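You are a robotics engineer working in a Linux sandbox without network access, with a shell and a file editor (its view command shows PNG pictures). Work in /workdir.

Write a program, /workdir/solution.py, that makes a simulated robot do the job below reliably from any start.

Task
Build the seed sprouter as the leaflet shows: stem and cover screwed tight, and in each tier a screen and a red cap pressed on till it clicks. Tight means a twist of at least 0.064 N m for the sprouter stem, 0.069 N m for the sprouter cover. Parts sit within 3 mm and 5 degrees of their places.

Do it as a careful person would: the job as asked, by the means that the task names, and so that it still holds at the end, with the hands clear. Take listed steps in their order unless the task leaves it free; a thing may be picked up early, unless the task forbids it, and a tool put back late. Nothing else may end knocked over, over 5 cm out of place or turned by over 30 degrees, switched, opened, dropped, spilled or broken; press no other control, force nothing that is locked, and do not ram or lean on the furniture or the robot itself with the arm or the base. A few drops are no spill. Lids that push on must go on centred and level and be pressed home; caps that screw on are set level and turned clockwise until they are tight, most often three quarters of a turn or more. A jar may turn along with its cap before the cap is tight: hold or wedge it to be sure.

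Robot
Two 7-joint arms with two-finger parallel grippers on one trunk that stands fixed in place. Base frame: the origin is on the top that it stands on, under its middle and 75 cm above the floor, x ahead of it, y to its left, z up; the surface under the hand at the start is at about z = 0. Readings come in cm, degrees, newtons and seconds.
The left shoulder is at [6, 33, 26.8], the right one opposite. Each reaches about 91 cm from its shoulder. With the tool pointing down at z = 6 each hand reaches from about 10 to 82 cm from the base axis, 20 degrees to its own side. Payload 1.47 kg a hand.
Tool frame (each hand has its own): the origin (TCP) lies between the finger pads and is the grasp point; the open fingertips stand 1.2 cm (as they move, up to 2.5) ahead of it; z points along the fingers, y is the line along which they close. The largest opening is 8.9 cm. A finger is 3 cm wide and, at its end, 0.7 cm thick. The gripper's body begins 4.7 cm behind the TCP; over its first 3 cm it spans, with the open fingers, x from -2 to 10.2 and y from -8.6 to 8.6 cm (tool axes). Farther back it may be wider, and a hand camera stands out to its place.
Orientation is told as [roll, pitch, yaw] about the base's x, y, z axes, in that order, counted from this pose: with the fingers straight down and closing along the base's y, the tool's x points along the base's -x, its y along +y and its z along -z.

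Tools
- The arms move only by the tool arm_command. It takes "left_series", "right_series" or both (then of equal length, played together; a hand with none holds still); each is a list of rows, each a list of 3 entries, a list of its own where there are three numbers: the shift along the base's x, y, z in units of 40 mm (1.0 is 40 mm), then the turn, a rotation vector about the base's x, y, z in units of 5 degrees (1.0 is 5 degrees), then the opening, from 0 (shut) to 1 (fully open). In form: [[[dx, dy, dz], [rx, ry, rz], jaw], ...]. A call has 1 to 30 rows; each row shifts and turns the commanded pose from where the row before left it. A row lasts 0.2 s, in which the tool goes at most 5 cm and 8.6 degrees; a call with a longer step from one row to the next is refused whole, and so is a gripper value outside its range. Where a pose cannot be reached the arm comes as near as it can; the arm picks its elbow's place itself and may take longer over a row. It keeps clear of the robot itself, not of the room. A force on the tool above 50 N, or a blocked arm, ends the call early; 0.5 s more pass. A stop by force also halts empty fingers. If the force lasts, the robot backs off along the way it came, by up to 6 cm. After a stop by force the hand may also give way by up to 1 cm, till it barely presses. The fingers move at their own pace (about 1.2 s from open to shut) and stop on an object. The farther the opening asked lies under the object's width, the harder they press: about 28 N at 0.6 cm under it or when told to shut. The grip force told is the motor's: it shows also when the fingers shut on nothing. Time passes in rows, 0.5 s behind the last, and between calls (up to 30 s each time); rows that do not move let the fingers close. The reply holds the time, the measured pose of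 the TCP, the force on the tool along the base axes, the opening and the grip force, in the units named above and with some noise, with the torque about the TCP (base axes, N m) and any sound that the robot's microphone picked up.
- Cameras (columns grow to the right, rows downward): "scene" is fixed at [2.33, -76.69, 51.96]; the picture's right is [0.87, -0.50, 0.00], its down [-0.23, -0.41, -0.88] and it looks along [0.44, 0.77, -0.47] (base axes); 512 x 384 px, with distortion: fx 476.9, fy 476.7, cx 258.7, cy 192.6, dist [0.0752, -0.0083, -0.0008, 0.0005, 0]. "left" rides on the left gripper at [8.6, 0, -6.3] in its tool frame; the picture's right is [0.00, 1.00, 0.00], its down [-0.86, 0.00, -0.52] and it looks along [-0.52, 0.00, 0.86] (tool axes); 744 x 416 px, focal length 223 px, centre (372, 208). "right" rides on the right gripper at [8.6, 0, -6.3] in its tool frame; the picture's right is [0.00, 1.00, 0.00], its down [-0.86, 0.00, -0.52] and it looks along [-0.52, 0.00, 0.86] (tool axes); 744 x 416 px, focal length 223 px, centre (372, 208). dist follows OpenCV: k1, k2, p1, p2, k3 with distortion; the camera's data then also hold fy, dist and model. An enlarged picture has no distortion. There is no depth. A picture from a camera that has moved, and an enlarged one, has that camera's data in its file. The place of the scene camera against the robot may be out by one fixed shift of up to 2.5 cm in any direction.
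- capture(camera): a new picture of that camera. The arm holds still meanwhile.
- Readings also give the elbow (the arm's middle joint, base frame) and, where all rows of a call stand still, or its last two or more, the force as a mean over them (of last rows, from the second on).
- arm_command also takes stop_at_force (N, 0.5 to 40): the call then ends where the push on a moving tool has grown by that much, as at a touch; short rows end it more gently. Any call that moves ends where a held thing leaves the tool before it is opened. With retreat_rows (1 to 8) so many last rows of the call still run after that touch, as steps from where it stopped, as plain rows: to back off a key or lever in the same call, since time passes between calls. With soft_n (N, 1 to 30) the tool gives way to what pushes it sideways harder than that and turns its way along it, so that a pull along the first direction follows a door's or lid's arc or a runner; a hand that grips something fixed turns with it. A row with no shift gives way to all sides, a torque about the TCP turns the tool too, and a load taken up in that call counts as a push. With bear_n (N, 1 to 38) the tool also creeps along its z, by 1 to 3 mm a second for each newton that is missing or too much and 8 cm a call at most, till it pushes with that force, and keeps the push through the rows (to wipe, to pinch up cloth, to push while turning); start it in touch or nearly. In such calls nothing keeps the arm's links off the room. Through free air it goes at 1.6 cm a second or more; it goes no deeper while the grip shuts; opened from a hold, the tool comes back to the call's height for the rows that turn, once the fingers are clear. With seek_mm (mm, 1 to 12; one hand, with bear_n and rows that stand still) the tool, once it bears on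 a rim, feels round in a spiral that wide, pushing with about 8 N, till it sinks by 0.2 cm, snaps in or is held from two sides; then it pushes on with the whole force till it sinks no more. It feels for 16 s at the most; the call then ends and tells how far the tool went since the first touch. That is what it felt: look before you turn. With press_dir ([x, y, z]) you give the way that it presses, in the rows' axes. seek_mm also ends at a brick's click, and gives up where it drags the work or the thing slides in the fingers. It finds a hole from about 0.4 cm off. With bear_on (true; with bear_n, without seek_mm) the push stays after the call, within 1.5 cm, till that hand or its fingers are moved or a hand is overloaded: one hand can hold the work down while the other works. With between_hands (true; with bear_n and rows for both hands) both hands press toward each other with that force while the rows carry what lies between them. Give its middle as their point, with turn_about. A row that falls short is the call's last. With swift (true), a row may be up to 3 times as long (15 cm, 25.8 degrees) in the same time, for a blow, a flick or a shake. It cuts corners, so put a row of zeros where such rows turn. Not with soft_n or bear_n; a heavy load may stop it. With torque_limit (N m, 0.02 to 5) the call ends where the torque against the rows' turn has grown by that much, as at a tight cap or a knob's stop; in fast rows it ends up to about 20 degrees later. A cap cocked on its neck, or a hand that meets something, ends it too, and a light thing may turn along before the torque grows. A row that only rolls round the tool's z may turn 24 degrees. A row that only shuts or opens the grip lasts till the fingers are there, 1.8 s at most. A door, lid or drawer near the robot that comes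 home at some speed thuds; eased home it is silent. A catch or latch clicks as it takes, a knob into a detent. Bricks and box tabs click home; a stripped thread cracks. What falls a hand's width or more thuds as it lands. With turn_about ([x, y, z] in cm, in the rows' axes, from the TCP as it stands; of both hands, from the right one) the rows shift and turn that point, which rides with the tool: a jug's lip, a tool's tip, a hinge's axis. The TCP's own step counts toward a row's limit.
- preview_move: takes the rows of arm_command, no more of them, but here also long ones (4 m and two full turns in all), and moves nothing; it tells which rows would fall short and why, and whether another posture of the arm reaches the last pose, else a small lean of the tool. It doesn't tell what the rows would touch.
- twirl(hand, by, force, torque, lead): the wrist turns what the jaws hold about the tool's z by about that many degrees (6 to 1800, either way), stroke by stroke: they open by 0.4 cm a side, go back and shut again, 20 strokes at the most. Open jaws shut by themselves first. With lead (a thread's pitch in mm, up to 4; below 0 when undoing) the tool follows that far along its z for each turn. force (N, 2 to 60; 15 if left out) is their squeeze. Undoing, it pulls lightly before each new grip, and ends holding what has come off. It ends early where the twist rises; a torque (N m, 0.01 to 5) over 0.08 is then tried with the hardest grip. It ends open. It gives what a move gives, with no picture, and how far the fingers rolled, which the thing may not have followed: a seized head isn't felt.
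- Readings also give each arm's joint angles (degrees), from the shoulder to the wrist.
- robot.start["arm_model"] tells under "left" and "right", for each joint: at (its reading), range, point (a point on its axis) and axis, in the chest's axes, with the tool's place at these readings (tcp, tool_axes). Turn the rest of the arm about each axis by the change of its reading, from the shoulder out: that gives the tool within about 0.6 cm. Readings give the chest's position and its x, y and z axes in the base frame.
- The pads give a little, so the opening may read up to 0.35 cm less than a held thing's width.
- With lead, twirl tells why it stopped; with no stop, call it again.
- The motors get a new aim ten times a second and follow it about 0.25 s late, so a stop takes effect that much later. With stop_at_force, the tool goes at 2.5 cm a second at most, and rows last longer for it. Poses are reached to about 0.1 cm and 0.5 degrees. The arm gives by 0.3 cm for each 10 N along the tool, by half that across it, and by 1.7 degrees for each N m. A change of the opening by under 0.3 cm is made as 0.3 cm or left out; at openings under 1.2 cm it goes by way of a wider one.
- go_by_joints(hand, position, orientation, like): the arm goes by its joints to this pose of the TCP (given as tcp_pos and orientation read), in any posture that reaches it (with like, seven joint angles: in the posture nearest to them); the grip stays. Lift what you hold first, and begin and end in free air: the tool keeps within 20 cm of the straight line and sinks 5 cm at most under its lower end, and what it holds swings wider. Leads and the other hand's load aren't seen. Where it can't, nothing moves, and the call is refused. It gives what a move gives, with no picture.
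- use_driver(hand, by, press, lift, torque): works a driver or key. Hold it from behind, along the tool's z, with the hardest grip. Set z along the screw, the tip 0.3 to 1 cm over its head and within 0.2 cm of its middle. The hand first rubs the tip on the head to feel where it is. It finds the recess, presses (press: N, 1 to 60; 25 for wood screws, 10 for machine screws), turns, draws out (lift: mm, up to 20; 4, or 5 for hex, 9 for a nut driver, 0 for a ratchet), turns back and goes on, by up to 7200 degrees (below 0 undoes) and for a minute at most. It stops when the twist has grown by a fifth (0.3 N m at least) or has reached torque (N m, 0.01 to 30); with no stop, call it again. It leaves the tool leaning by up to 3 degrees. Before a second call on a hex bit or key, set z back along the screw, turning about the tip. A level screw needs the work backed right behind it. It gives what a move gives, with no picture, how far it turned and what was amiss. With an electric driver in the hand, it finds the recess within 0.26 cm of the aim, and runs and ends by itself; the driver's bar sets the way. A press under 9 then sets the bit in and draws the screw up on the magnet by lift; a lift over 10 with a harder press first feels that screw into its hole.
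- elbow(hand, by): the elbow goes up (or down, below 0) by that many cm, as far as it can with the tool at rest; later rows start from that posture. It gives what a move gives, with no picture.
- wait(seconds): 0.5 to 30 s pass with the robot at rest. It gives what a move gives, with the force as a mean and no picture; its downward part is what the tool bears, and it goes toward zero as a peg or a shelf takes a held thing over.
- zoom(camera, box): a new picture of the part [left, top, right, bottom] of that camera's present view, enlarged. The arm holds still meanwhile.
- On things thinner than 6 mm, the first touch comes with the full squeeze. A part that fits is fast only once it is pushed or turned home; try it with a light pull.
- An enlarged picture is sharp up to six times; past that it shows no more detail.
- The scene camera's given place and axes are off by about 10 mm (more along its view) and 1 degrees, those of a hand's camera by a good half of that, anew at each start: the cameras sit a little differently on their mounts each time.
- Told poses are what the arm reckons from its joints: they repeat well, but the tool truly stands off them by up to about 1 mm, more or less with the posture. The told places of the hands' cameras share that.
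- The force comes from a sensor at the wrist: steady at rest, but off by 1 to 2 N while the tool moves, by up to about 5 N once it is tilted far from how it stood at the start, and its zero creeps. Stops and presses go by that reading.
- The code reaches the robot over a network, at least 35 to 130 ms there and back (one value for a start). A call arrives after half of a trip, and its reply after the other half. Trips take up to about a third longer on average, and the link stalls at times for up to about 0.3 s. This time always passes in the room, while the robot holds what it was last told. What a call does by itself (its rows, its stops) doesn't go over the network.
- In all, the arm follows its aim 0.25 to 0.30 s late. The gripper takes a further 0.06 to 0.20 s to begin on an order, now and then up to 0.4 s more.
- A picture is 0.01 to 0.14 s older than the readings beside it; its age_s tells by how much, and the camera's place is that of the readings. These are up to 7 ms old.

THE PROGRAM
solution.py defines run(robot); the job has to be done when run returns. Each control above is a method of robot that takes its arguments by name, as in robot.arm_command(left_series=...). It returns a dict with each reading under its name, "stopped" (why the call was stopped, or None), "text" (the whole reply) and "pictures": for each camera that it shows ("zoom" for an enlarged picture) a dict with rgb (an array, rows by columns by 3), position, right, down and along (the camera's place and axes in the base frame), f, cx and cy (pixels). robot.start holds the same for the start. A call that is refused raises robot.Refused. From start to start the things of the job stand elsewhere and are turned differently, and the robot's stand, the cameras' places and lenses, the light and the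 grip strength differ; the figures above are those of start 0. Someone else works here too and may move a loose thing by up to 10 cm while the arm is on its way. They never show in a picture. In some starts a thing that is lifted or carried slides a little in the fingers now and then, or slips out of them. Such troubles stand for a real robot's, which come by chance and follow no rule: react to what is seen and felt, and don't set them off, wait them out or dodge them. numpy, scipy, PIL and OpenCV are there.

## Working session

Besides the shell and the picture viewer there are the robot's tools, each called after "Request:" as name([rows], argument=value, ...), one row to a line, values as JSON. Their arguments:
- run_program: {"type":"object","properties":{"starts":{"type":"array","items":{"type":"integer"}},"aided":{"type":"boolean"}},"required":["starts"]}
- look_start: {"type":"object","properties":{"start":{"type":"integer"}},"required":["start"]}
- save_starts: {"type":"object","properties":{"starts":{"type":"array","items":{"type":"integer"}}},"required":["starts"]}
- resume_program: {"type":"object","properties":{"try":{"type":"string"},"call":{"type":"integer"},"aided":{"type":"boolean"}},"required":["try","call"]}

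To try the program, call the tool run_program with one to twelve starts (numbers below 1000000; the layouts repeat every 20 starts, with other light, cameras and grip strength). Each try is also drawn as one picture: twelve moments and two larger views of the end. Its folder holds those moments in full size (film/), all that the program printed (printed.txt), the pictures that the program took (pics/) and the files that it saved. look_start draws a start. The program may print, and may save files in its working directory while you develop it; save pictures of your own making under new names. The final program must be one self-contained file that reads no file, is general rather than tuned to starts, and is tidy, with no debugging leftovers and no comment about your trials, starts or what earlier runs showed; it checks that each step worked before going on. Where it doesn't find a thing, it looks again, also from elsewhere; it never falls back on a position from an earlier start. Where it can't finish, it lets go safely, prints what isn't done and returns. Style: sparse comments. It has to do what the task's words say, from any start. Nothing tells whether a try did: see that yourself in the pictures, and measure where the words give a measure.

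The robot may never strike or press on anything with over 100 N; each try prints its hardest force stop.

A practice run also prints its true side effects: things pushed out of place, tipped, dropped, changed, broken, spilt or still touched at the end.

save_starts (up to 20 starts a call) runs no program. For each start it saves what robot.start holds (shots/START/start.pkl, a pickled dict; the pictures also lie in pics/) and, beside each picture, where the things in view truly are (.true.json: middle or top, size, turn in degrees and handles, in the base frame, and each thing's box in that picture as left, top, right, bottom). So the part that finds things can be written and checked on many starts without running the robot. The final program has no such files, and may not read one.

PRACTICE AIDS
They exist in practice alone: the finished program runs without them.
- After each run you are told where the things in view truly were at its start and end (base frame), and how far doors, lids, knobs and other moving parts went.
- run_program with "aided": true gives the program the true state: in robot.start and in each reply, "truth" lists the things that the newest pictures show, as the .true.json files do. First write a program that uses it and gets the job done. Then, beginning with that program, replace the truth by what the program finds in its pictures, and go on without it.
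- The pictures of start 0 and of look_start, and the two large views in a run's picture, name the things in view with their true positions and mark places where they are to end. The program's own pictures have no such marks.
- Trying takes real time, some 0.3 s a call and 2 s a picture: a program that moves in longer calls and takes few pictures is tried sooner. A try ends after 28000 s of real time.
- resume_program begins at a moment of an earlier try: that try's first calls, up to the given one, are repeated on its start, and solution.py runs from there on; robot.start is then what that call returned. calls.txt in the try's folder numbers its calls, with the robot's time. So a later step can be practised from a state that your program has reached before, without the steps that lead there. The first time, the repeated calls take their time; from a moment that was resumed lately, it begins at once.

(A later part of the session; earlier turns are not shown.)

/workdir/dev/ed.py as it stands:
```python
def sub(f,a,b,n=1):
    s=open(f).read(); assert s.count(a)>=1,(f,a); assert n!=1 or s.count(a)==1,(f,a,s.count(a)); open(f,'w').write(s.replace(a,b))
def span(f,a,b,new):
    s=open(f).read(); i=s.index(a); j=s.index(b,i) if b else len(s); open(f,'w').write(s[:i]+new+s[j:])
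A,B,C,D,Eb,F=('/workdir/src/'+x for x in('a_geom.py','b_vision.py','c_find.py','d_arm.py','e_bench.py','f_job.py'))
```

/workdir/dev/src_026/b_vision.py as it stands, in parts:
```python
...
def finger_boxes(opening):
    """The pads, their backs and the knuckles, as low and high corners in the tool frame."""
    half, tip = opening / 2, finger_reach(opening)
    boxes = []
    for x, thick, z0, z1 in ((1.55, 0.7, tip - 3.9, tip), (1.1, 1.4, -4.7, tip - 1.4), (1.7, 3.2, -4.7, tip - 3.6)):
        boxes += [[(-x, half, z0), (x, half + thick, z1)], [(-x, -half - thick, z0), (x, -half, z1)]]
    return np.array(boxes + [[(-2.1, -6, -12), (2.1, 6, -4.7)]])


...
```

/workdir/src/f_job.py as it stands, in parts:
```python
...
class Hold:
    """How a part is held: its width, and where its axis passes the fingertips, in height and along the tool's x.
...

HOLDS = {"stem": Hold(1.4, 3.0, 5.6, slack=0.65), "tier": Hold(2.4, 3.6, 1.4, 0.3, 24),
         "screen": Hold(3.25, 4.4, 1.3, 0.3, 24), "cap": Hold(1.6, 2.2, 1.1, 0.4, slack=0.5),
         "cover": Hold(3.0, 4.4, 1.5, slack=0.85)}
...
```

```bash
cd /workdir; sed -n 290,560p src/f_job.py; cat dev/z_dev.py; cat dev/plan.py; cat dev/lib.py; cat dev/caps.py
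```

```text
        view = arm.look(pose, shape)
        turn = (0, 0, 4) if is_lying(pose) else (1, 1, 0)
        pose = with_mark(view, kind, measure([view], kind, pose, freedom((0.2, 0.2, 0.08), turn)), 10)
        arm.move(raised(pose @ grasp, hover))
        empty = arm.reading("contact_force")[2]
        arm.approach(pose @ grasp, 0.3, allowance=0.45)
        self.close_on(arm, kind)
        arm.load = kind, grasp
        arm.move(raised(arm.aim, 3), 0.8)
        if empty - arm.reading("contact_force")[2] > HEAVIEST:
            arm.move(raised(arm.aim, -3), 0.4)
            arm.release(opening)
            raise Trouble(f"the {kind} hangs on to something")

    def put_down(self, arm):
        """Sets the held part on a free spot of the board and gives its pose."""
        kind, grasp = arm.load
        shape = SHAPES[kind]
        points = self.bench.obstacles(BOARD_TOP)
        spots = sorted(self.bench.free_spots(),
                       key=lambda free: 0.03 * norm(free[0][:2] - arm.aim[:2, 3]) - min(free[1] - shape.radius, 6))
        poses = [shifted(turned(frame(), angle) @ set_down_pose(shape, grasp), spot)
                 for spot, _ in spots[:8] for angle in range(0, 360, 30)]
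        pose = first_good(poses, lambda pose: min(
            arm.ease(pose @ grasp), clearance(pose @ grasp, 4.5, points),
            self.best_grasp(kind, pose, points, leading_grasps(kind, pose) or [grasp], True)[0]))
        self.go(arm, pose @ grasp)
        if not arm.move(raised(pose @ grasp, 1.5), 2.0, BUMP):
            arm.move(raised(pose @ grasp, -0.8), 0.15, 4)
        arm.release(arm.width + 1.2)
        arm.rise()
        return pose

    def hand_over(self, giver):
        """The other hand takes the rod by its upper end, in line with it."""
        taker = self.other(giver)
        kind, given = giver.load
        hold, shape = HOLDS[kind], SHAPES[kind]
        turn = frame(axes=pointing(-90 * giver.side, -45)) @ inv(given)
        taken = max((hold.grasp(side) for side in (0, 180)), key=lambda grasp: -(turn @ grasp)[2, 0])
        points = self.bench.obstacles(0)

        def rating(pose):
            return min(min(arm.ease(pose @ grasp), room(pose @ grasp, 3, points) - 2)
                       for arm, grasp in ((giver, given), (taker, taken)))

        spots = [(x, y, z) for z in (10, 13) for y in (0, -10, 10, -20, 20) for x in range(25, 52, 5)]
        pose = first_good([shifted(turn, spot - apply(turn, UP * hold.tip)) for spot in spots], rating)
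        back = pose[:3, 2] * (shape.height - hold.tip + 2.0)
        self.go(giver, pose @ given)
        giver.approach(pose @ given, 2.0)
        taker.grip(hold.width + 0.8)
        taker.travel(shifted(pose @ taken, back + pose[:3, 2] * 8))
        taker.approach(shifted(pose @ taken, back), 2.0)
        seen = measure([taker.look(pose, shape)], kind, pose, freedom((0.25, 0.25, 0.25), (3, 3, 3)), 0.3)
        shift = apply(seen, UP * (hold.tip + 0.3)) - apply(pose, UP * (hold.tip + 0.3))
        pose = shifted(pose, shift - pose[:3, 2] * (shift @ pose[:3, 2]))
        taker.move(shifted(pose @ taken, back))
        taker.move(shifted(pose @ taken, pose[:3, 2] * -0.9), 0.15, 3)
        taker.move(shifted(taker.aim, pose[:3, 2] * 0.3))
        if abs(taker.grip(0) - hold.width) > 0.3:
            taker.release(hold.opening)
            taker.move(shifted(taker.aim, back))
            raise Trouble(f"the {taker.name} hand missed the {kind}")
        taker.load = kind, hold.grasp()
        giver.release(ROD_OPENING)
        giver.move(shifted(giver.aim, giver.aim[:3, 2] * -6), 1.5)
        giver.move(shifted(giver.aim, [0, 10 * giver.side, 4]))
        return taker

    def fetch(self, kind, pose):
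        """Gives the arm that holds the part, ready to set it in place."""
        for _ in range(3):
            arm, grasp, onward = self.choose_grasp(kind, pose)
            self.pick(arm, kind, pose, grasp)
            if not onward:
                pose = self.inspect(kind, self.put_down(arm))
            elif is_lying(pose):
                return self.hand_over(arm)
            else:
                if kind not in MARKED:
                    arm.load = kind, HOLDS[kind].grasp(self.best_side(arm, kind))
                return arm
        raise Trouble(f"the {kind} could not be brought to a good spot")

    def best_side(self, arm, kind):
        """Where the camera goes, in the part's frame, when a round part is set in place."""
        return 0 if kind == "cap" else bearing(self.bench.base[:3, 3] - arm.shoulder) - TO_ROBOT + 90 * arm.side

    # Building

    def insert(self, arm):
        """Lines the held part up over its place and lowers it until it rests on its seat."""
        bench = self.bench
        kind, grasp = arm.load
        if kind in ("stem", "cap"):
            hover, beyond = 3.5, 0
        else:
            hover, beyond = STEM_TOP + 1.5 - bench.seat(kind), 8.6 if kind == "cover" else 10
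        sighting = raised(bench.place(kind) @ grasp, hover)
        sighting = shifted(sighting, -beyond * heading(camera_side(sighting)))
        self.go(arm, sighting)
        for _ in range(3):
            arm.approach(sighting, 2.0)
            view = arm.look(bench.base, bench.stack_shape())
            self.sight_stack(view)
            if kind in ("screen", "cap"):
                self.sight_spigot(view)
            place = bench.place(kind)
            if beyond:
                arm.approach(raised(place @ grasp, hover), 2.0)
            goal = place @ self.in_hand(arm)
            if room(goal, HOLDS[kind].opening, bench.obstacles(place[2, 3])) < -0.1:
                raise Trouble(f"the {kind} has slid too far in the fingers")
            arm.move(raised(goal, hover))
            for force in (6, 11, None, None):
                if force:
                    arm.move(raised(goal, 0.2 if kind == "tier" else -0.9), 0.25 if kind in MARKED else 0.15, force)
                else:
                    arm.seek()
                height = arm.pose[2, 3] - goal[2, 3]
                if height < HOLDS[kind].slack:
                    return
            arm.move(raised(arm.aim, hover - height), 1.0)
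        raise Trouble(f"the {kind} does not go into its place")

    def take_hold(self, kind, pose):
        """Grips a part that is already on the stack."""
        grasps = {arm: HOLDS[kind].grasp(self.best_side(arm, kind)) for arm in self.arms}
        arm = max(self.arms, key=lambda arm: arm.ease(pose @ grasps[arm]) + 0.5 * (not arm.parked))
        self.go(arm, pose @ grasps[arm])
        arm.grip(HOLDS[kind].opening)
        arm.approach(raised(pose @ grasps[arm], 3), 2.0)
        arm.approach(pose @ grasps[arm], 0.3)
        self.close_on(arm, kind)
        return arm

    def click_cap(self, arm):
        """Presses the held cap and then, if it hasn't clicked, presses harder with the shut fingertips."""
        hold = HOLDS["cap"]
        if not self.fastened:
            arm.move(raised(arm.aim, -1.5), 0.15, 20)
        arm.grip(hold.opening)
        if not self.fastened:
            arm.move(raised(arm.aim, CAP.height - hold.tip + 0.9), 0.5)
            arm.grip(0)
            if not arm.move(raised(arm.aim, -1.5), 0.15, 5):
                raise Trouble("the fingertips missed the cap")
            arm.press()

    def screw_tight(self, arm, kind):
        hold = HOLDS[kind]
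        position = (raised(self.bench.place(kind), 0.35) @ hold.grasp())[:3, 3]
        for _ in range(STROKES):
            rising = arm.spin_down()
            arm.grip(hold.opening)
            arm.roll_back(position)
            zero = arm.reading("torque")[2]
            self.close_on(arm, kind)
            arm.fastened = rising and arm.tighten(zero)
            if arm.fastened:
                return

    def install(self, kind, found):
        """Brings a part home, from the table or from where it was found on the stack. Gives the arm used."""
        bench, place = self.bench, self.bench.place(kind)
        if found is not None and kind not in MARKED and lean(found) < 15 and apart(found, place) < 0.9:
            arm = self.take_hold(kind, frame(found[:3, 3], place[:3, :3]))
            if kind == "cap":
                bench.facing = TO_ROBOT
                arm.move(shifted(arm.aim, (bench.place(kind) - found)[:3, 3] * [1, 1, 0]), 0.1)
        else:
            arm = self.fetch(kind, self.inspect(kind, bench.take(kind)) if found is None else found)
            self.begin_part(offered=True)
            self.insert(arm)
            arm.load = None
        if kind == "cap":
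            self.click_cap(arm)
        else:
            if kind in THREADED:
                self.screw_tight(arm, kind)
            arm.grip(HOLDS[kind].opening)
        arm.move(raised(arm.aim, 3), 0.8)
        return arm

    def on_stack(self, kind, arm=None):
        """The pose of the part that is due next, if it is on the stack at all."""
        bench, shape = self.bench, SHAPES[kind]
        arm = self.hover(middle_of(bench.place(kind), shape), arm=arm)
        if kind != "cover":
            self.sight_stack(arm.look(bench.base, bench.stack_shape()))
        place = bench.place(kind)
        view = arm.look(place, shape, 1.5)
        guesses = [raised(place, z) for z in ((0, 1.3) if kind == "screen" else (0,))]
        pose, match = best_fit([view], shape, guesses, freedom((0.2, 0.2, 0.3), (1, 1, 0)))
        if match > (0.25 if kind == "tier" else 0.6) and pose[2, 3] > place[2, 3] - 0.6:
            if kind == "cover" and pose[2, 3] < place[2, 3] + 0.9:
                bench.base = shifted(bench.base, (pose - place)[:3, 3] * [1, 1, 0])
            return find_mark(view, kind, pose, floor=0.2 if kind == "tier" else 0.05) if kind in MARKED else pose
        return self.sight_cap(apply(bench.place("screen"), UP * 1.1), 5.0) if kind == "cap" else None

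    def is_home(self, kind, pose):
        if pose is None or kind not in MARKED and not self.fastened:
            return False
        place = self.bench.place(kind)
        way = {"tier": pose[:3, 0], "cap": (pose - self.bench.base)[:3, 3]}.get(kind, heading(TO_ROBOT))
        return (apart(pose, place) < 0.6 and pose[2, 3] < place[2, 3] + 0.35 and lean(pose) < 4
                and abs(wrap(bearing(way) - TO_ROBOT)) < 3)

    def clear_hands(self):
        for arm in sorted(self.arms, key=lambda arm: arm.load is not None):
            if not arm.load and arm.width > arm.opening + 0.5:
                arm.grip(arm.width + 1.2)
            arm.rise()
        for arm in self.arms:
            if arm.load and arm.width > 0.7:
                self.put_down(arm)
            arm.load = None

    def add(self, kind):
        bench, found, self.setbacks = self.bench, None, 0
        self.begin_part(offered=False)
        for attempt in range(TRIES):
            try:
                if attempt and found is None:
                    self.clear_hands()
                    self.take_stock(self.sweep(SWEEP_SHIFTS[self.setbacks % 3]))
                    self.setbacks += 1
                    if self.offered or len(bench.parts[kind]) < bench.wanted(kind):
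                        found = self.on_stack(kind)
                if not self.is_home(kind, found):
                    found = self.on_stack(kind, self.install(kind, found))
                if self.is_home(kind, found):
                    if kind == "tier":
                        bench.facing = bearing(found[:3, 0])
                    return bench.stack.append(kind)
                print(f"The {kind} is not home yet.")
            except Trouble as trouble:
                print(f"Looking again: {trouble}.")
                found = None
        raise Trouble(f"the {kind} could not be fitted")

    def leave(self):
        for step in [self.clear_hands] + [arm.park for arm in self.arms]:
            try:
                step()
            except Trouble as trouble:
                print(f"While leaving: {trouble}.")


def run(robot):
    job = Job(robot)
    try:
        job.prepare()
        for kind in SEQUENCE:
            job.add(kind)
        print("The sprouter is built.")
    except Trouble as trouble:
        done = len(job.bench.stack) if job.bench else 0
        print(f"Stopped: {trouble}. Not fitted: {', '.join(SEQUENCE[done:])}.")
    job.leave()


# ---- development hooks ----
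import pickle as _pk, time as _tm, re as _re, traceback as _tb
np.set_printoptions(precision=2, suppress=True, linewidth=200)
_LOG = dict(views=[], fits=[], events=[])
_OUT = open("dev.txt", "w")
_STATE = dict(truth=[], calls=0, t=0, depth=0)
_NAMES = dict(base="sprouter base", stem="sprouter stem", tier="sprouter tier", screen="seed screen", cap="siphon cap", cover="sprouter cover")
def _say(*a):
    print(f"{_STATE['calls']:4d} {_STATE['t']:6.1f}", *a, file=_OUT, flush=True)
_call = Arm.call
def _dcall(self, control, **k):
    _STATE['calls'] += 1
    try:
        r = _call(self, control, **k)
    except Trouble as t:
        _say("REFUSED", control, t); raise
    _STATE['t'] = r.get('time', _STATE['t'])
    if r.get('truth') is not None and control == "zoom": _STATE['truth'] = r['truth']
    if control != "zoom":
        extra = [l for l in r['text'].split('\n') if l and not l.startswith(('stops so far', 'left_', 'right_', 'chest', 'time', 'left joints', 'right joints'))]
        opts = {a: b for a, b in k.items() if a in ('stop_at_force', 'bear_n', 'seek_mm', 'by', 'torque', 'torque_limit')}
        n = len(k.get(self.name + '_series', []))
        _say(" ", self.name[0], control[:5], n, opts or '', self.reading('tcp_pos'), self.reading('orientation'), 'F', self.reading('contact_force'), 'w', self.width, *(['T', self.reading('torque')] if 'bear_n' in k else []),
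             *(['q', self.reading('joint angles').round()] if control == 'go_by_joints' else []), *(['>>', _re.sub(r'stopped in row (\d+) .\w+ hand.: the force on the tool changed by as much.*?tool got', r'TOUCH\1', ' | '.join(extra))] if extra else []))
    return r
Arm.call = _dcall
_zoom = Arm.zoom
def _dzoom(self, box):
    v = _zoom(self, box)
    v.n = len(_LOG['views'])
    _LOG['views'].append(dict(jpg=cv2.imencode('.png', v.rgb.astype(np.uint8))[1], f=v.f, c=v.centre + .5, tool=v.tool, mount=v.mount, w=v.opening, arm=self.name,
                              truth=_STATE['truth'], call=_STATE['calls'], who=[f.name for f in _tb.extract_stack()[-7:-1] if not f.name.startswith('_')]))
    v.truth = _STATE['truth']
    return v
Arm.zoom = _dzoom
_fit = fit
def _kind(shape):
    return next((k for k, s in SHAPES.items() if s is shape), 'stack')
def _err(kind, pose, truth):
    k = 'base' if kind == 'stack' else kind
    c = middle_of(pose, SHAPES[k]) if k != 'base' else apply(pose, UP * 2.1)
    ts = [t for t in truth or [] if t['name'] == _NAMES[k]]
    if not ts: return ''
    t = min(ts, key=lambda t: norm(c - t['centre']))
    return f"err {c - t['centre']} true {t['centre']} yaw {t['yaw']} tilt {t['tilt']}"
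def fit(views, shape, guess, spread):
    pose, match = _fit(views, shape, guess, spread)
    who = [f.name for f in _tb.extract_stack()[:-1]]
    if not any(w in who for w in ('find_parts', 'find_discs', 'locate_cap')):
        kind = _kind(shape)
        _LOG['fits'].append(dict(views=[v.n for v in views], kind=kind, shape=(shape.circles, shape.walls, shape.rings), guess=guess, spread=spread, pose=pose, match=match, who=who[-6:]))
        w = [x for x in who if not x.startswith('_') and x not in ('measure', '<genexpr>', '<listcomp>', 'best_fit')][-1]
        _say('FIT', len(_LOG['fits']) - 1, w, kind, 'v', [v.n for v in views], f'm {match:.2f}', 'd', (pose - guess)[:3, 3], f'turn {difference(pose, guess)[1]:.1f}', _err(kind, pose, views[-1].truth))
    return pose, match
def _trace(owner, name, show=None):
    f = getattr(owner, name) if owner else globals()[name]
    def _w(*a, **k):
        if owner: _say('==', name, *[getattr(x, 'name', x) for x in a[1:] if isinstance(x, (str, Arm))])
        try:
            r = f(*a, **k)
        except Trouble as t:
            if not getattr(t, 'said', 0): _say('TROUBLE', name, t); t.said = 1
            raise
        if show: _say('  ->', name, show(r, a))
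        return r
    if owner: setattr(owner, name, _w)
    else: globals()[name] = _w
for _n in ('add', 'pick', 'put_down', 'hand_over', 'insert', 'clear_hands', 'click_cap', 'take_hold', 'screw_tight', 'leave', 'take_stock', 'on_stack'):
    if hasattr(Job, _n): _trace(Job, _n)
_trace(None, 'calibrate', lambda r, a: f'n {len(a[0])} mount {(inv(CAMERA) @ r[0])[:3, 3]} base {r[1][:3, 3]} misfit {r[2]:.2f}')
_trace(None, 'find_mark', lambda r, a: None if r is None else f'{a[1]} v {a[0].n} dir {bearing(r[:3, 0]) % 360:.1f}')
_trace(None, 'locate_cap', lambda r, a: None if r is None else f'v {[v.n for v in a[0]]} lean {lean(r):.0f} dir {bearing(r[:3, 2]):.1f} ' + _err('cap', r, a[0][-1].truth))
_trace(None, 'find_parts', lambda r, a: (r[0][:3, 3], {k: [middle_of(p, SHAPES[k])[:2].round(1).tolist() for p in v] for k, v in r[1].items()}))
_screw = Job.screw_tight
def _yaws(arm, kind, tag):
    v = arm.zoom([0, 0, 744, 416])
    _say('YAWS', tag, [(t['name'].split()[-1], t['yaw'], t['centre'][2]) for t in v.truth or [] if t['name'] in (_NAMES[kind], _NAMES['base'], _NAMES['tier'])])
def _dscrew(self, arm, kind):
    if _STATE['truth']: _yaws(arm, kind, 'before')
    _screw(self, arm, kind)
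    if _STATE['truth']: _yaws(arm, kind, 'after')
Job.screw_tight = _dscrew
_leave = Job.leave
def _dleave(self):
    _leave(self)
    if self.bench and _STATE['truth']: self.take_stock(self.sweep()); _leave(self)
Job.leave = _dleave
_run = run
def run(robot):
    t0 = _tm.process_time()
    try:
        _run(robot)
    except Exception:
        _say('EXC', _tb.format_exc()); print(_tb.format_exc()[-300:])
    finally:
        print('calls', _STATE['calls'], 'pics', len(_LOG['views']), 'cpu', round(_tm.process_time() - t0), 't', _STATE['t'])
        _pk.dump(_LOG, open('log.pkl', 'wb'))
import glob,pickle,time,json,sys
exec(''.join(open(f).read() for f in sorted(glob.glob('/workdir/src/*.py'))))
np.set_printoptions(precision=1,suppress=True)
N={"sprouter base":'base',"sprouter stem":'stem',"sprouter tier":'tier',"seed screen":'screen',"siphon cap":'cap',"sprouter cover":'cover'}
class R: pass
def world(s):
    things=[]
    for f in glob.glob(f'/workdir/shots/{s}/pics/*.true.json'):
        for t in json.load(open(f))['things']:
            if not any(t['name']==u['name'] and norm(np.subtract(t['centre'],u['centre']))<1 for u in things): things.append(t)
    bx=[t for t in things if t['name']=='sprouter base'][0]['centre'][0]
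    b=Board.__new__(Board); b.low=np.array([bx-10,-38.]); b.high=np.array([bx+20,38.])
    be=Bench(b,frame([bx,0,.9])); be.parts={k:[] for k in HOLDS}
    for t in things:
        k=N.get(t['name'])
        if k in HOLDS:
            c=np.array(t['centre'])
            be.parts[k].append(lying(c,t['yaw']+90,CAP) if k=='cap' else frame(c-UP*SHAPES[k].height/2,spin(UP*(t['yaw']-90))))
    return be
for s in range(20):
    r=R(); r.start=pickle.load(open(f'/workdir/shots/{s}/start.pkl','rb')); j=Job(r); j.bench=be=world(s); out=[]; t0=time.time()
    j.inspect=lambda k,p:p; j.hand_over=lambda a:a
    def pick(arm,kind,pose,grasp):
        opening=opening_for(kind,pose)
        t=pose@grasp; pts=be.obstacles(pose[2,3] if kind!='cap' else middle_of(pose,CAP)[2]-.8); arm.load=kind,grasp; arm.aim=t
        o=f"{kind[:2]}{arm.name[0].upper()} e{arm.ease(t):.1f} r{room(t,opening,pts):.1f}"
        if kind in('tier','screen'): o+=f" p{arm.ease(be.place(kind)@grasp):.1f} s{wrap(camera_side(grasp)):.0f}"
        out.append(o)
    j.pick=pick; j.go=lambda *a:None
    for a in j.arms:
        a.move=lambda *a,**k:False; a.rise=lambda:None; a.grip=lambda o:1.6
    pd=j.put_down
    def put(arm):
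        p=pd(arm); out.append(f"PUT{p[:2,3]}"); return p
    j.put_down=put
    for kind in SEQUENCE:
        try:
            if be.parts[kind]:
                j.fetch(kind,be.take(kind))
            else: out.append('none')
        except Trouble as t: out.append('!!'+str(t))
        be.stack.append(kind)
    print(s,f'{time.time()-t0:.0f}s',' | '.join(out))
import pickle,sys,glob,time,os
exec(''.join(open(f).read() for f in sorted(glob.glob('/workdir/src/[a-c]_*.py'))))
np.set_printoptions(precision=3,suppress=True,linewidth=170)
STARTS=[0,2,4,6,7,8,9,11,12,13,16,17]
def load(s): return pickle.load(open(f'/workdir/runs/010_start{s}/log.pkl','rb'))
def mkview(l,mount=CAMERA,off=None):
    p=l['pic']; R=np.array([p['right'],p['down'],p['along']]).T@inv(CAMERA[:3,:3]); R=Rotation.from_matrix(R).as_matrix()
    pos=l['pose'][0] if off is None else p['position']-off-R@CAMERA[:3,3]
    return View(p,frame(pos,R),mount,l.get('w',8.9))
def draw(v,shape,pose,im=None,k=1):
    if im is None: im=cv2.resize(v.rgb.astype(np.uint8)[...,::-1].copy(),None,fx=k,fy=k,interpolation=cv2.INTER_CUBIC)
    e=Edges(v,shape,pose,3)
    if len(e.points):
        for uv,w in zip(e.pixels,e.matched()[1]):
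            cv2.circle(im,tuple(int(a) for a in ((uv+.5)*k-.5)*16),int(1.3*16),(255,0,255) if w>.3 else (255,200,0),-1,cv2.LINE_AA,4)
    return im
def mont(ims,nc,out='/tmp/v/a.png'):
    ims=list(ims); h=max(i.shape[0] for i in ims); w=max(i.shape[1] for i in ims)
    M=np.zeros((h*((len(ims)+nc-1)//nc),w*nc,3),np.uint8)
    for k,i in enumerate(ims): M[k//nc*h:k//nc*h+i.shape[0],k%nc*w:k%nc*w+i.shape[1]]=i
    cv2.imwrite(out,M)
def offs(L,h): return np.mean([l['pic']['position']-mkview(l).eye[:3,3] for l in L[:-1] if l['h']==h],0)
def rzfit(items,circ,reach=3,its=4,fix=None):
    # items: (view,pose,rings); refine one circle (r,z)
    r,z=circ
    for it in range(its):
        A=[];b=[];W=[]
        for v,pose,rings in items:
            e=Edges(v,Shape([(r,z)],rings=rings),pose,reach)
            if not len(e.points): continue
            o,w=e.matched(reach/2 if it<2 else 1); J=e.jacobian(pose[:3,3])[:,:3]@pose[:3,:3]
            rad=unit(apply(inv(pose),e.points)*[1,1,0]); A.append(np.c_[(J*rad).sum(1),J[:,2]]); b.append(o); W.append(w)
        A,b,W=map(np.concatenate,(A,b,W)); reg=np.diag([1e9 if fix=='r' else 1,1e9 if fix=='z' else 1])
        d=np.linalg.solve(A.T*W@A+reg,A.T*W@b); r+=d[0]; z+=d[1]
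    return round(float(r),3),round(float(z),3),'share',round(float(W.mean()),2),'n',len(W),'rms',round(float(np.sqrt((W*(b-A@d)**2).sum()/W.sum())),2)
if os.path.exists('/workdir/dev/mounts.pkl'): MOUNT=pickle.load(open('/workdir/dev/mounts.pkl','rb'))
def looks(kind):
    for s in STARTS:
        for l in load(s):
            if l['name'].startswith(kind+'_'): yield s,l,mkview(l,*MOUNT[s,l['h']])
def runlog(name):
    L=pickle.load(open(f'/workdir/runs/{name}/log.pkl','rb')); return L
def getview(L,n):
    l=L['views'][n]; rgb=cv2.imdecode(l['jpg'],1)
    v=View(dict(rgb=rgb,f=l['f'],cx=l['c'][0],cy=l['c'][1]),l['tool'],l['mount'],l['w']); v.truth=l['truth']; v.who=l['who']; v.n=n; return v
def showfit(L,i,k=1,bare=False,w=500):
    f=L['fits'][i]; v=getview(L,f['views'][0]); k=w/max(v.size)
    im=cv2.resize(v.rgb.astype(np.uint8)[...,::-1].copy(),None,fx=k,fy=k,interpolation=cv2.INTER_AREA if k<1 else cv2.INTER_CUBIC)
    if not bare: draw(v,Shape(*f['shape']),f['pose'],im,k)
    cv2.putText(im,f"{i} {f['kind']} {f['match']:.2f}",(4,16),0,.5,(0,255,255),1); return im
exec(open('/workdir/dev/lib.py').read())
_f=fit; rec=[]
def fit(*a):
    r=_f(*a); rec.append((round(lean(r[0])),r[1])); return r
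for pat in sys.argv[1:]:
  for d in sorted(glob.glob(f'/workdir/runs/{pat}/log.pkl')):
    name=d.split('/')[-2]; L=pickle.load(open(d,'rb'))
    ns=[n for n,l in enumerate(L['views']) if 'sight_cap' in l['who']]
    for k in range(0,len(ns)-1,2):
        vs=[getview(L,n) for n in ns[k:k+2]]
        mid=vs[0].on_level(vs[0].size/2,1.2)
        ts=[t for t in vs[1].truth if t['name']=='siphon cap']
        if not ts: continue
        t=min(ts,key=lambda t:norm(vs[1].project(np.array(t['centre']))-vs[1].size/2))
        rec.clear(); p=locate_cap(vs,np.array(t['centre'],float))
        best={}
        for l,m in rec: l=round(l/45)*45; best[l]=round(max(best.get(l,0),m),2)
        print(name,ns[k],t['centre'],t['tilt'],best,None if p is None else (middle_of(p,CAP)-t['centre']).round(2))
```

```bash
cd /workdir; cp -r src dev/src_030; sed -i 's/opening_for(kind,pose)/opening_for(kind,pose,grasp)/' dev/plan.py; python3 dev/plan.py > /tmp/plan_old.txt 2>&1; python3 - <<'E'
exec(open('dev/ed.py').read())
sub(A if False else B,'[[(-2.1, -6, -12), (2.1, 6, -4.7)]]','[[(-2.1, -6, -12), (2.9, 6, -4.7)]]')
sub(F,'"tier": Hold(2.4, 3.6, 1.4, 0.3, 24)','"tier": Hold(2.4, 3.6, 1.4, 0.15, 29)')
sub(F,'"screen": Hold(3.25, 4.4, 1.3, 0.3, 24)','"screen": Hold(3.25, 4.4, 1.35, 0.15, 29)')
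sub(F,'8.6 if kind == "cover" else 10','8.6 if kind == "cover" else 11.5')
E
python3 dev/plan.py > /tmp/plan_new.txt 2>&1; cut -c1-330 /tmp/plan_old.txt | head -8; echo; cut -c1-400 /tmp/plan_new.txt
```

```text
0 3s stL e1.0 r3.0 | tiL e0.7 r2.4 p1.0 s40 | scR e1.0 r3.0 p1.0 s-25 | caR e1.0 r1.1 | PUT[ 31.5 -13.7] | caR e1.0 r3.0 | tiL e0.5 r3.0 p1.0 s60 | scR e0.7 r3.0 p1.0 s-50 | caR e1.0 r3.0 | tiL e1.0 r3.0 p1.0 s25 | scR e0.6 r2.7 p0.6 s-10 | caR e-0.2 r0.1 | PUT[ 31.  -29.8] | caR e0.9 r3.0 | coL e1.0 r2.9
1 2s stL e1.0 r2.6 | tiL e1.0 r3.0 p1.0 s25 | scR e1.0 r3.0 p1.0 s-25 | caR e1.0 r1.3 | tiL e0.7 r3.0 p1.0 s40 | scR e1.0 r3.0 p1.0 s-25 | caR e1.0 r0.9 | PUT[ 31.  -23.4] | caR e1.0 r3.0 | tiL e1.0 r1.0 p1.0 s135 | PUT[46.  28.8] | tiL e0.9 r3.0 p1.0 s35 | scR e0.6 r3.0 p1.0 s-50 | caR e1.0 r0.4 | PUT[ 48.5 -29.7] | caR e0.9 r3
2 3s stL e1.0 r3.0 | tiR e1.0 r3.0 p1.0 s-25 | scR e0.9 r3.0 p1.0 s-30 | caL e1.0 r0.4 | PUT[30.1 12.3] | caL e1.0 r1.6 | tiL e0.6 r2.2 p1.0 s55 | scR e0.9 r3.0 p0.9 s-20 | caR e1.0 r2.7 | tiL e1.0 r3.0 p1.0 s25 | scR e0.6 r3.0 p1.0 s-50 | caR e0.1 r0.1 | PUT[ 31. -33.] | caR e0.9 r3.0 | coL e0.7 r3.0
3 1s stL e1.0 r2.6 | tiL e1.0 r2.3 p1.0 s25 | scR e1.0 r3.0 p1.0 s-25 | caR e1.0 r0.8 | PUT[ 40.  -13.8] | caR e1.0 r3.0 | tiL e0.7 r3.0 p0.7 s15 | scR e0.5 r3.0 p1.0 s-50 | caR e1.0 r1.1 | PUT[ 33.5 -26.5] | caR e0.6 r2.7 | none | scR e0.9 r3.0 p1.0 s-25 | caR e1.0 r3.0 | coL e1.0 r2.9
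4 1s stL e1.0 r3.0 | tiL e0.8 r2.8 p1.0 s35 | scR e0.8 r2.3 p1.0 s-40 | caL e0.4 r2.5 | tiL e0.5 r2.8 p1.0 s55 | scR e0.4 r3.0 p1.0 s-65 | caR e1.0 r3.0 | tiL e0.6 r3.0 p0.5 s0 | scR e0.7 r3.0 p1.0 s-40 | caR e0.7 r1.7 | PUT[ 26.5 -16.9] | caR e1.0 r3.0 | coL e1.0 r2.9
5 1s stL e1.0 r3.0 | tiL e0.7 r2.4 p1.0 s40 | scR e0.8 r2.3 p1.0 s-40 | caR e1.0 r1.5 | PUT[ 49.  -10.6] | caR e1.0 r3.0 | tiL e1.0 r3.0 p1.0 s25 | scR e0.8 r3.0 p1.0 s-30 | caR e1.0 r3.0 | tiL e1.0 r3.0 p1.0 s25 | scR e1.0 r3.0 p1.0 s-25 | caR e1.0 r2.0 | coL e1.0 r1.2
6 2s stL e1.0 r3.0 | tiL e0.7 r2.4 p1.0 s40 | scR e0.7 r1.5 p1.0 s-40 | caR e1.0 r1.7 | tiL e0.9 r3.0 p1.0 s25 | scR e0.7 r3.0 p1.0 s-30 | caR e1.0 r0.9 | PUT[ 30.1 -13.3] | caL e0.9 r2.7 | tiL e1.0 r0.8 p0.9 s20 | scR e1.0 r3.0 p1.0 s-25 | caR e1.0 r1.3 | coL e-0.0 r1.6
7 1s stL e1.0 r3.0 | tiL e0.7 r2.4 p1.0 s40 | scR e0.7 r1.0 p1.0 s-50 | caL e1.0 r0.8 | PUT[45.1  9.1] | caL e1.0 r1.4 | tiL e0.4 r3.0 p0.3 s-5 | scR e0.6 r3.0 p1.0 s-50 | caR e1.0 r1.3 | tiL e1.0 r3.0 p1.0 s25 | scR e0.6 r3.0 p1.0 s-50 | caR e1.0 r3.0 | coL e0.9 r3.0

0 3s stL e1.0 r3.0 | tiL e0.7 r1.9 p1.0 s40 | scR e1.0 r3.0 p0.9 s-25 | caR e1.0 r1.1 | PUT[ 31.5 -13.7] | caR e1.0 r3.0 | tiL e0.4 r3.0 p1.0 s60 | scR e0.7 r3.0 p1.0 s-45 | caR e1.0 r3.0 | tiL e1.0 r3.0 p0.9 s25 | scR e0.6 r2.3 p0.6 s-10 | caR e-0.2 r0.1 | PUT[ 31.  -29.8] | caR e0.9 r3.0 | coL e1.0 r2.9
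1 2s stL e1.0 r2.6 | tiL e1.0 r3.0 p0.9 s25 | scR e1.0 r3.0 p0.9 s-25 | caR e1.0 r1.3 | tiL e0.8 r3.0 p1.0 s40 | scR e1.0 r3.0 p0.9 s-25 | caR e1.0 r0.9 | PUT[ 31.  -23.4] | caR e1.0 r3.0 | tiL e1.0 r1.1 p1.0 s135 | PUT[46.  28.8] | tiL e0.8 r3.0 p1.0 s35 | scR e0.5 r3.0 p1.0 s-50 | caR e1.0 r0.4 | PUT[ 49.  -29.8] | caR e1.0 r3.0 | coL e1.0 r2.9
2 3s stL e1.0 r3.0 | tiR e1.0 r3.0 p0.9 s-25 | scR e0.9 r3.0 p1.0 s-30 | caL e1.0 r0.4 | PUT[30.1 12.3] | caL e1.0 r1.6 | tiL e0.5 r2.2 p1.0 s55 | scR e0.9 r3.0 p0.8 s-20 | caR e1.0 r2.7 | tiL e1.0 r3.0 p0.9 s25 | scR e0.5 r3.0 p1.0 s-50 | caR e0.1 r0.1 | PUT[ 31. -33.] | caR e0.9 r3.0 | coL e0.7 r3.0
3 1s stL e1.0 r2.6 | tiL e1.0 r2.3 p0.9 s25 | scR e1.0 r2.8 p0.9 s-25 | caR e1.0 r0.8 | PUT[ 40.  -13.8] | caR e1.0 r3.0 | tiL e0.7 r3.0 p0.7 s15 | scR e0.6 r3.0 p1.0 s-55 | caR e1.0 r1.1 | PUT[ 33.5 -26.5] | caR e0.6 r2.7 | none | scR e1.0 r3.0 p1.0 s-30 | caR e1.0 r3.0 | coL e1.0 r2.9
4 1s stL e1.0 r3.0 | tiL e0.8 r2.1 p1.0 s35 | scR e0.7 r1.8 p1.0 s-40 | caL e0.4 r2.5 | tiL e0.5 r2.7 p1.0 s55 | scR e0.5 r3.0 p1.0 s-60 | caR e1.0 r3.0 | tiL e0.6 r2.8 p0.5 s0 | scR e0.8 r3.0 p1.0 s-45 | caR e0.7 r1.7 | PUT[ 26.5 -16.9] | caR e1.0 r3.0 | coL e1.0 r2.9
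5 1s stL e1.0 r3.0 | tiL e0.7 r1.9 p1.0 s40 | scR e0.7 r1.8 p1.0 s-40 | caR e1.0 r1.5 | PUT[ 49.  -10.6] | caR e1.0 r3.0 | tiL e1.0 r3.0 p0.9 s25 | scR e0.8 r3.0 p1.0 s-35 | caR e1.0 r3.0 | tiL e1.0 r3.0 p0.9 s25 | scR e0.9 r3.0 p0.9 s-25 | caR e1.0 r2.0 | coL e1.0 r1.2
6 2s stL e1.0 r3.0 | tiL e0.7 r1.9 p1.0 s40 | scR e0.7 r0.9 p1.0 s-40 | caR e1.0 r1.7 | tiL e0.8 r3.0 p0.9 s25 | scR e0.7 r3.0 p0.9 s-25 | caR e1.0 r0.9 | PUT[ 30.1 -13.3] | caL e0.9 r2.7 | tiL e1.0 r0.9 p0.7 s15 | scR e1.0 r3.0 p0.9 s-25 | caR e1.0 r1.3 | coL e-0.0 r1.6
7 1s stL e1.0 r3.0 | tiL e0.7 r1.9 p1.0 s40 | scL e0.5 r2.3 p1.0 s55 | caL e1.0 r0.8 | PUT[45.1  9.1] | caL e1.0 r1.4 | tiL e0.5 r3.0 p0.4 s0 | scR e0.5 r3.0 p1.0 s-50 | caR e1.0 r1.3 | tiL e1.0 r3.0 p0.9 s25 | scR e0.5 r3.0 p1.0 s-50 | caR e1.0 r3.0 | coL e0.9 r3.0
8 1s stL e1.0 r3.0 | tiL e0.7 r1.9 p1.0 s40 | scL e1.0 r2.1 p1.0 s25 | caR e1.0 r0.7 | tiL e0.4 r3.0 p1.0 s70 | scR e0.5 r3.0 p0.6 s-5 | caR e0.8 r3.0 | tiL e1.0 r3.0 p1.0 s25 | scR e1.0 r3.0 p1.0 s-25 | caR e1.0 r3.0 | coL e0.7 r3.0
9 1s stL e1.0 r3.0 | tiL e1.0 r3.0 p0.9 s25 | scR e0.7 r2.9 p1.0 s-50 | caL e1.0 r0.3 | tiL e0.3 r3.0 p0.2 s-10 | scR e0.9 r3.0 p0.9 s-25 | caL e1.0 r2.3 | tiL e1.0 r0.4 p0.4 s0 | scR e0.5 r3.0 p1.0 s-50 | caR e0.8 r0.3 | coL e1.0 r3.0
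10 2s stL e1.0 r3.0 | tiL e0.9 r2.8 p1.0 s30 | scR e0.7 r1.8 p1.0 s-40 | caR e1.0 r1.0 | PUT[ 46.  -10.6] | caR e1.0 r3.0 | tiL e0.5 r3.0 p1.0 s55 | scL e0.8 r3.0 p0.8 s20 | caR e1.0 r2.7 | PUT[ 36. -16.] | caL e0.9 r3.0 | tiL e1.0 r1.3 p0.9 s25 | scR e0.5 r3.0 p1.0 s-50 | caR e0.7 r3.0 | coL e1.0 r2.9
11 1s stL e1.0 r3.0 | tiL e0.7 r1.9 p1.0 s40 | scL e1.0 r1.6 p0.9 s25 | caR e1.0 r0.5 | tiL e1.0 r3.0 p0.9 s25 | scR e0.4 r3.0 p1.0 s-70 | caR e1.0 r1.5 | tiL e0.4 r3.0 p1.0 s65 | scR e0.5 r2.2 p1.0 s-55 | caR e1.0 r2.8 | coL e1.0 r1.8
12 1s stL e1.0 r3.0 | tiL e1.0 r3.0 p0.9 s25 | scL e1.0 r2.0 p0.9 s25 | caL e1.0 r1.6 | PUT[ 30.  -12.8] | caL e1.0 r1.7 | tiL e1.0 r3.0 p0.9 s25 | scR e0.7 r1.8 p1.0 s-40 | caR e1.0 r3.0 | tiL e1.0 r1.0 p0.9 s25 | scR e0.5 r3.0 p1.0 s-50 | caR e0.4 r3.0 | coL e0.9 r3.0
13 3s stL e1.0 r3.0 | tiL e0.7 r1.9 p1.0 s40 | scR e0.7 r1.8 p1.0 s-40 | caR e1.0 r1.4 | PUT[ 31.5 -13.7] | caR e1.0 r3.0 | tiL e0.3 r3.0 p0.3 s-5 | scR e0.9 r3.0 p1.0 s-30 | caR e1.0 r0.8 | PUT[ 49.  -10.6] | caR e1.0 r3.0 | tiL e1.0 r3.0 p0.9 s25 | scR e1.0 r3.0 p0.9 s-25 | caR e-0.2 r1.0 | PUT[ 31.  -29.8] | caR e0.9 r3.0 | coL e1.0 r2.9
14 1s stL e1.0 r3.0 | tiL e0.7 r1.9 p1.0 s40 | scR e0.7 r1.8 p1.0 s-40 | caR e1.0 r3.0 | tiL e0.2 r3.0 p0.1 s-15 | scR e0.7 r3.0 p1.0 s-50 | caR e1.0 r1.4 | PUT[ 30.  -12.8] | caL e1.0 r1.7 | tiL e0.6 r2.7 p1.0 s55 | scR e0.7 r3.0 p0.8 s-20 | caR e1.0 r3.0 | coL e1.0 r2.9
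15 1s stL e1.0 r3.0 | tiL e0.7 r2.7 p1.0 s45 | scL e1.0 r3.0 p0.9 s25 | caR e1.0 r0.6 | PUT[ 31.5 -13.7] | caR e1.0 r3.0 | tiL e1.0 r3.0 p0.9 s25 | scR e0.7 r3.0 p0.8 s-20 | caR e1.0 r1.6 | tiL e0.5 r3.0 p1.0 s60 | scR e0.4 r3.0 p1.0 s-65 | caR e0.7 r0.6 | coL e0.9 r3.0
16 2s stL e1.0 r3.0 | tiL e1.0 r3.0 p0.9 s25 | scR e0.7 r1.8 p1.0 s-40 | caL e1.0 r1.2 | PUT[ 45.1 -10.1] | caL e0.7 r2.3 | tiL e0.7 r3.0 p0.5 s5 | scR e0.3 r1.8 p1.0 s-165 | PUT[46. 16.] | scL e0.7 r2.8 p1.0 s40 | caR e0.2 r2.1 | tiL e1.0 r1.1 p1.0 s135 | PUT[46. 32.] | tiL e0.7 r3.0 p1.0 s35 | scR e1.0 r3.0 p0.9 s-25 | caR e1.0 r3.0 | coL e1.0 r3.0
17 1s stL e1.0 r3.0 | tiR e1.0 r3.0 p0.9 s-25 | scL e1.0 r0.8 p0.9 s25 | caR e1.0 r1.2 | tiL e0.9 r3.0 p0.9 s25 | scR e1.0 r1.0 p0.9 s-25 | caR e1.0 r3.0 | tiL e1.0 r0.4 p0.4 s0 | scR e1.0 r3.0 p0.9 s-25 | caR e0.9 r0.8 | PUT[ 31.  -23.4] | caR e1.0 r3.0 | coL e0.4 r3.0
18 2s stL e1.0 r3.0 | tiL e0.7 r1.9 p1.0 s40 | scR e0.7 r1.8 p1.0 s-40 | caR e1.0 r3.0 | PUT[ 39.  -12.8] | caL e0.8 r1.4 | tiL e0.3 r2.9 p1.0 s65 | scR e0.6 r3.0 p1.0 s-55 | caR e1.0 r1.5 | PUT[ 31. -17.] | caR e0.9 r3.0 | tiL e1.0 r2.4 p0.9 s25 | scR e0.5 r3.0 p1.0 s-50 | caR e0.6 r0.6 | PUT[ 31.  -29.8] | caR e0.9 r3.0 | coL e1.0 r2.1
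19 3s stL e1.0 r3.0 | tiL e0.7 r1.9 p1.0 s40 | scR e1.0 r2.0 p0.9 s-25 | caR e1.0 r1.0 | PUT[ 42.  -12.8] | caL e0.8 r1.7 | tiL e0.5 r3.0 p0.5 s5 | scR e0.6 r3.0 p1.0 s-55 | caR e0.8 r3.0 | tiL e0.6 r2.7 p1.0 s55 | scR e1.0 r3.0 p0.9 s-25 | caR e0.7 r0.6 | PUT[ 31.  -23.4] | caR e1.0 r3.0 | coL e1.0 r2.9
```

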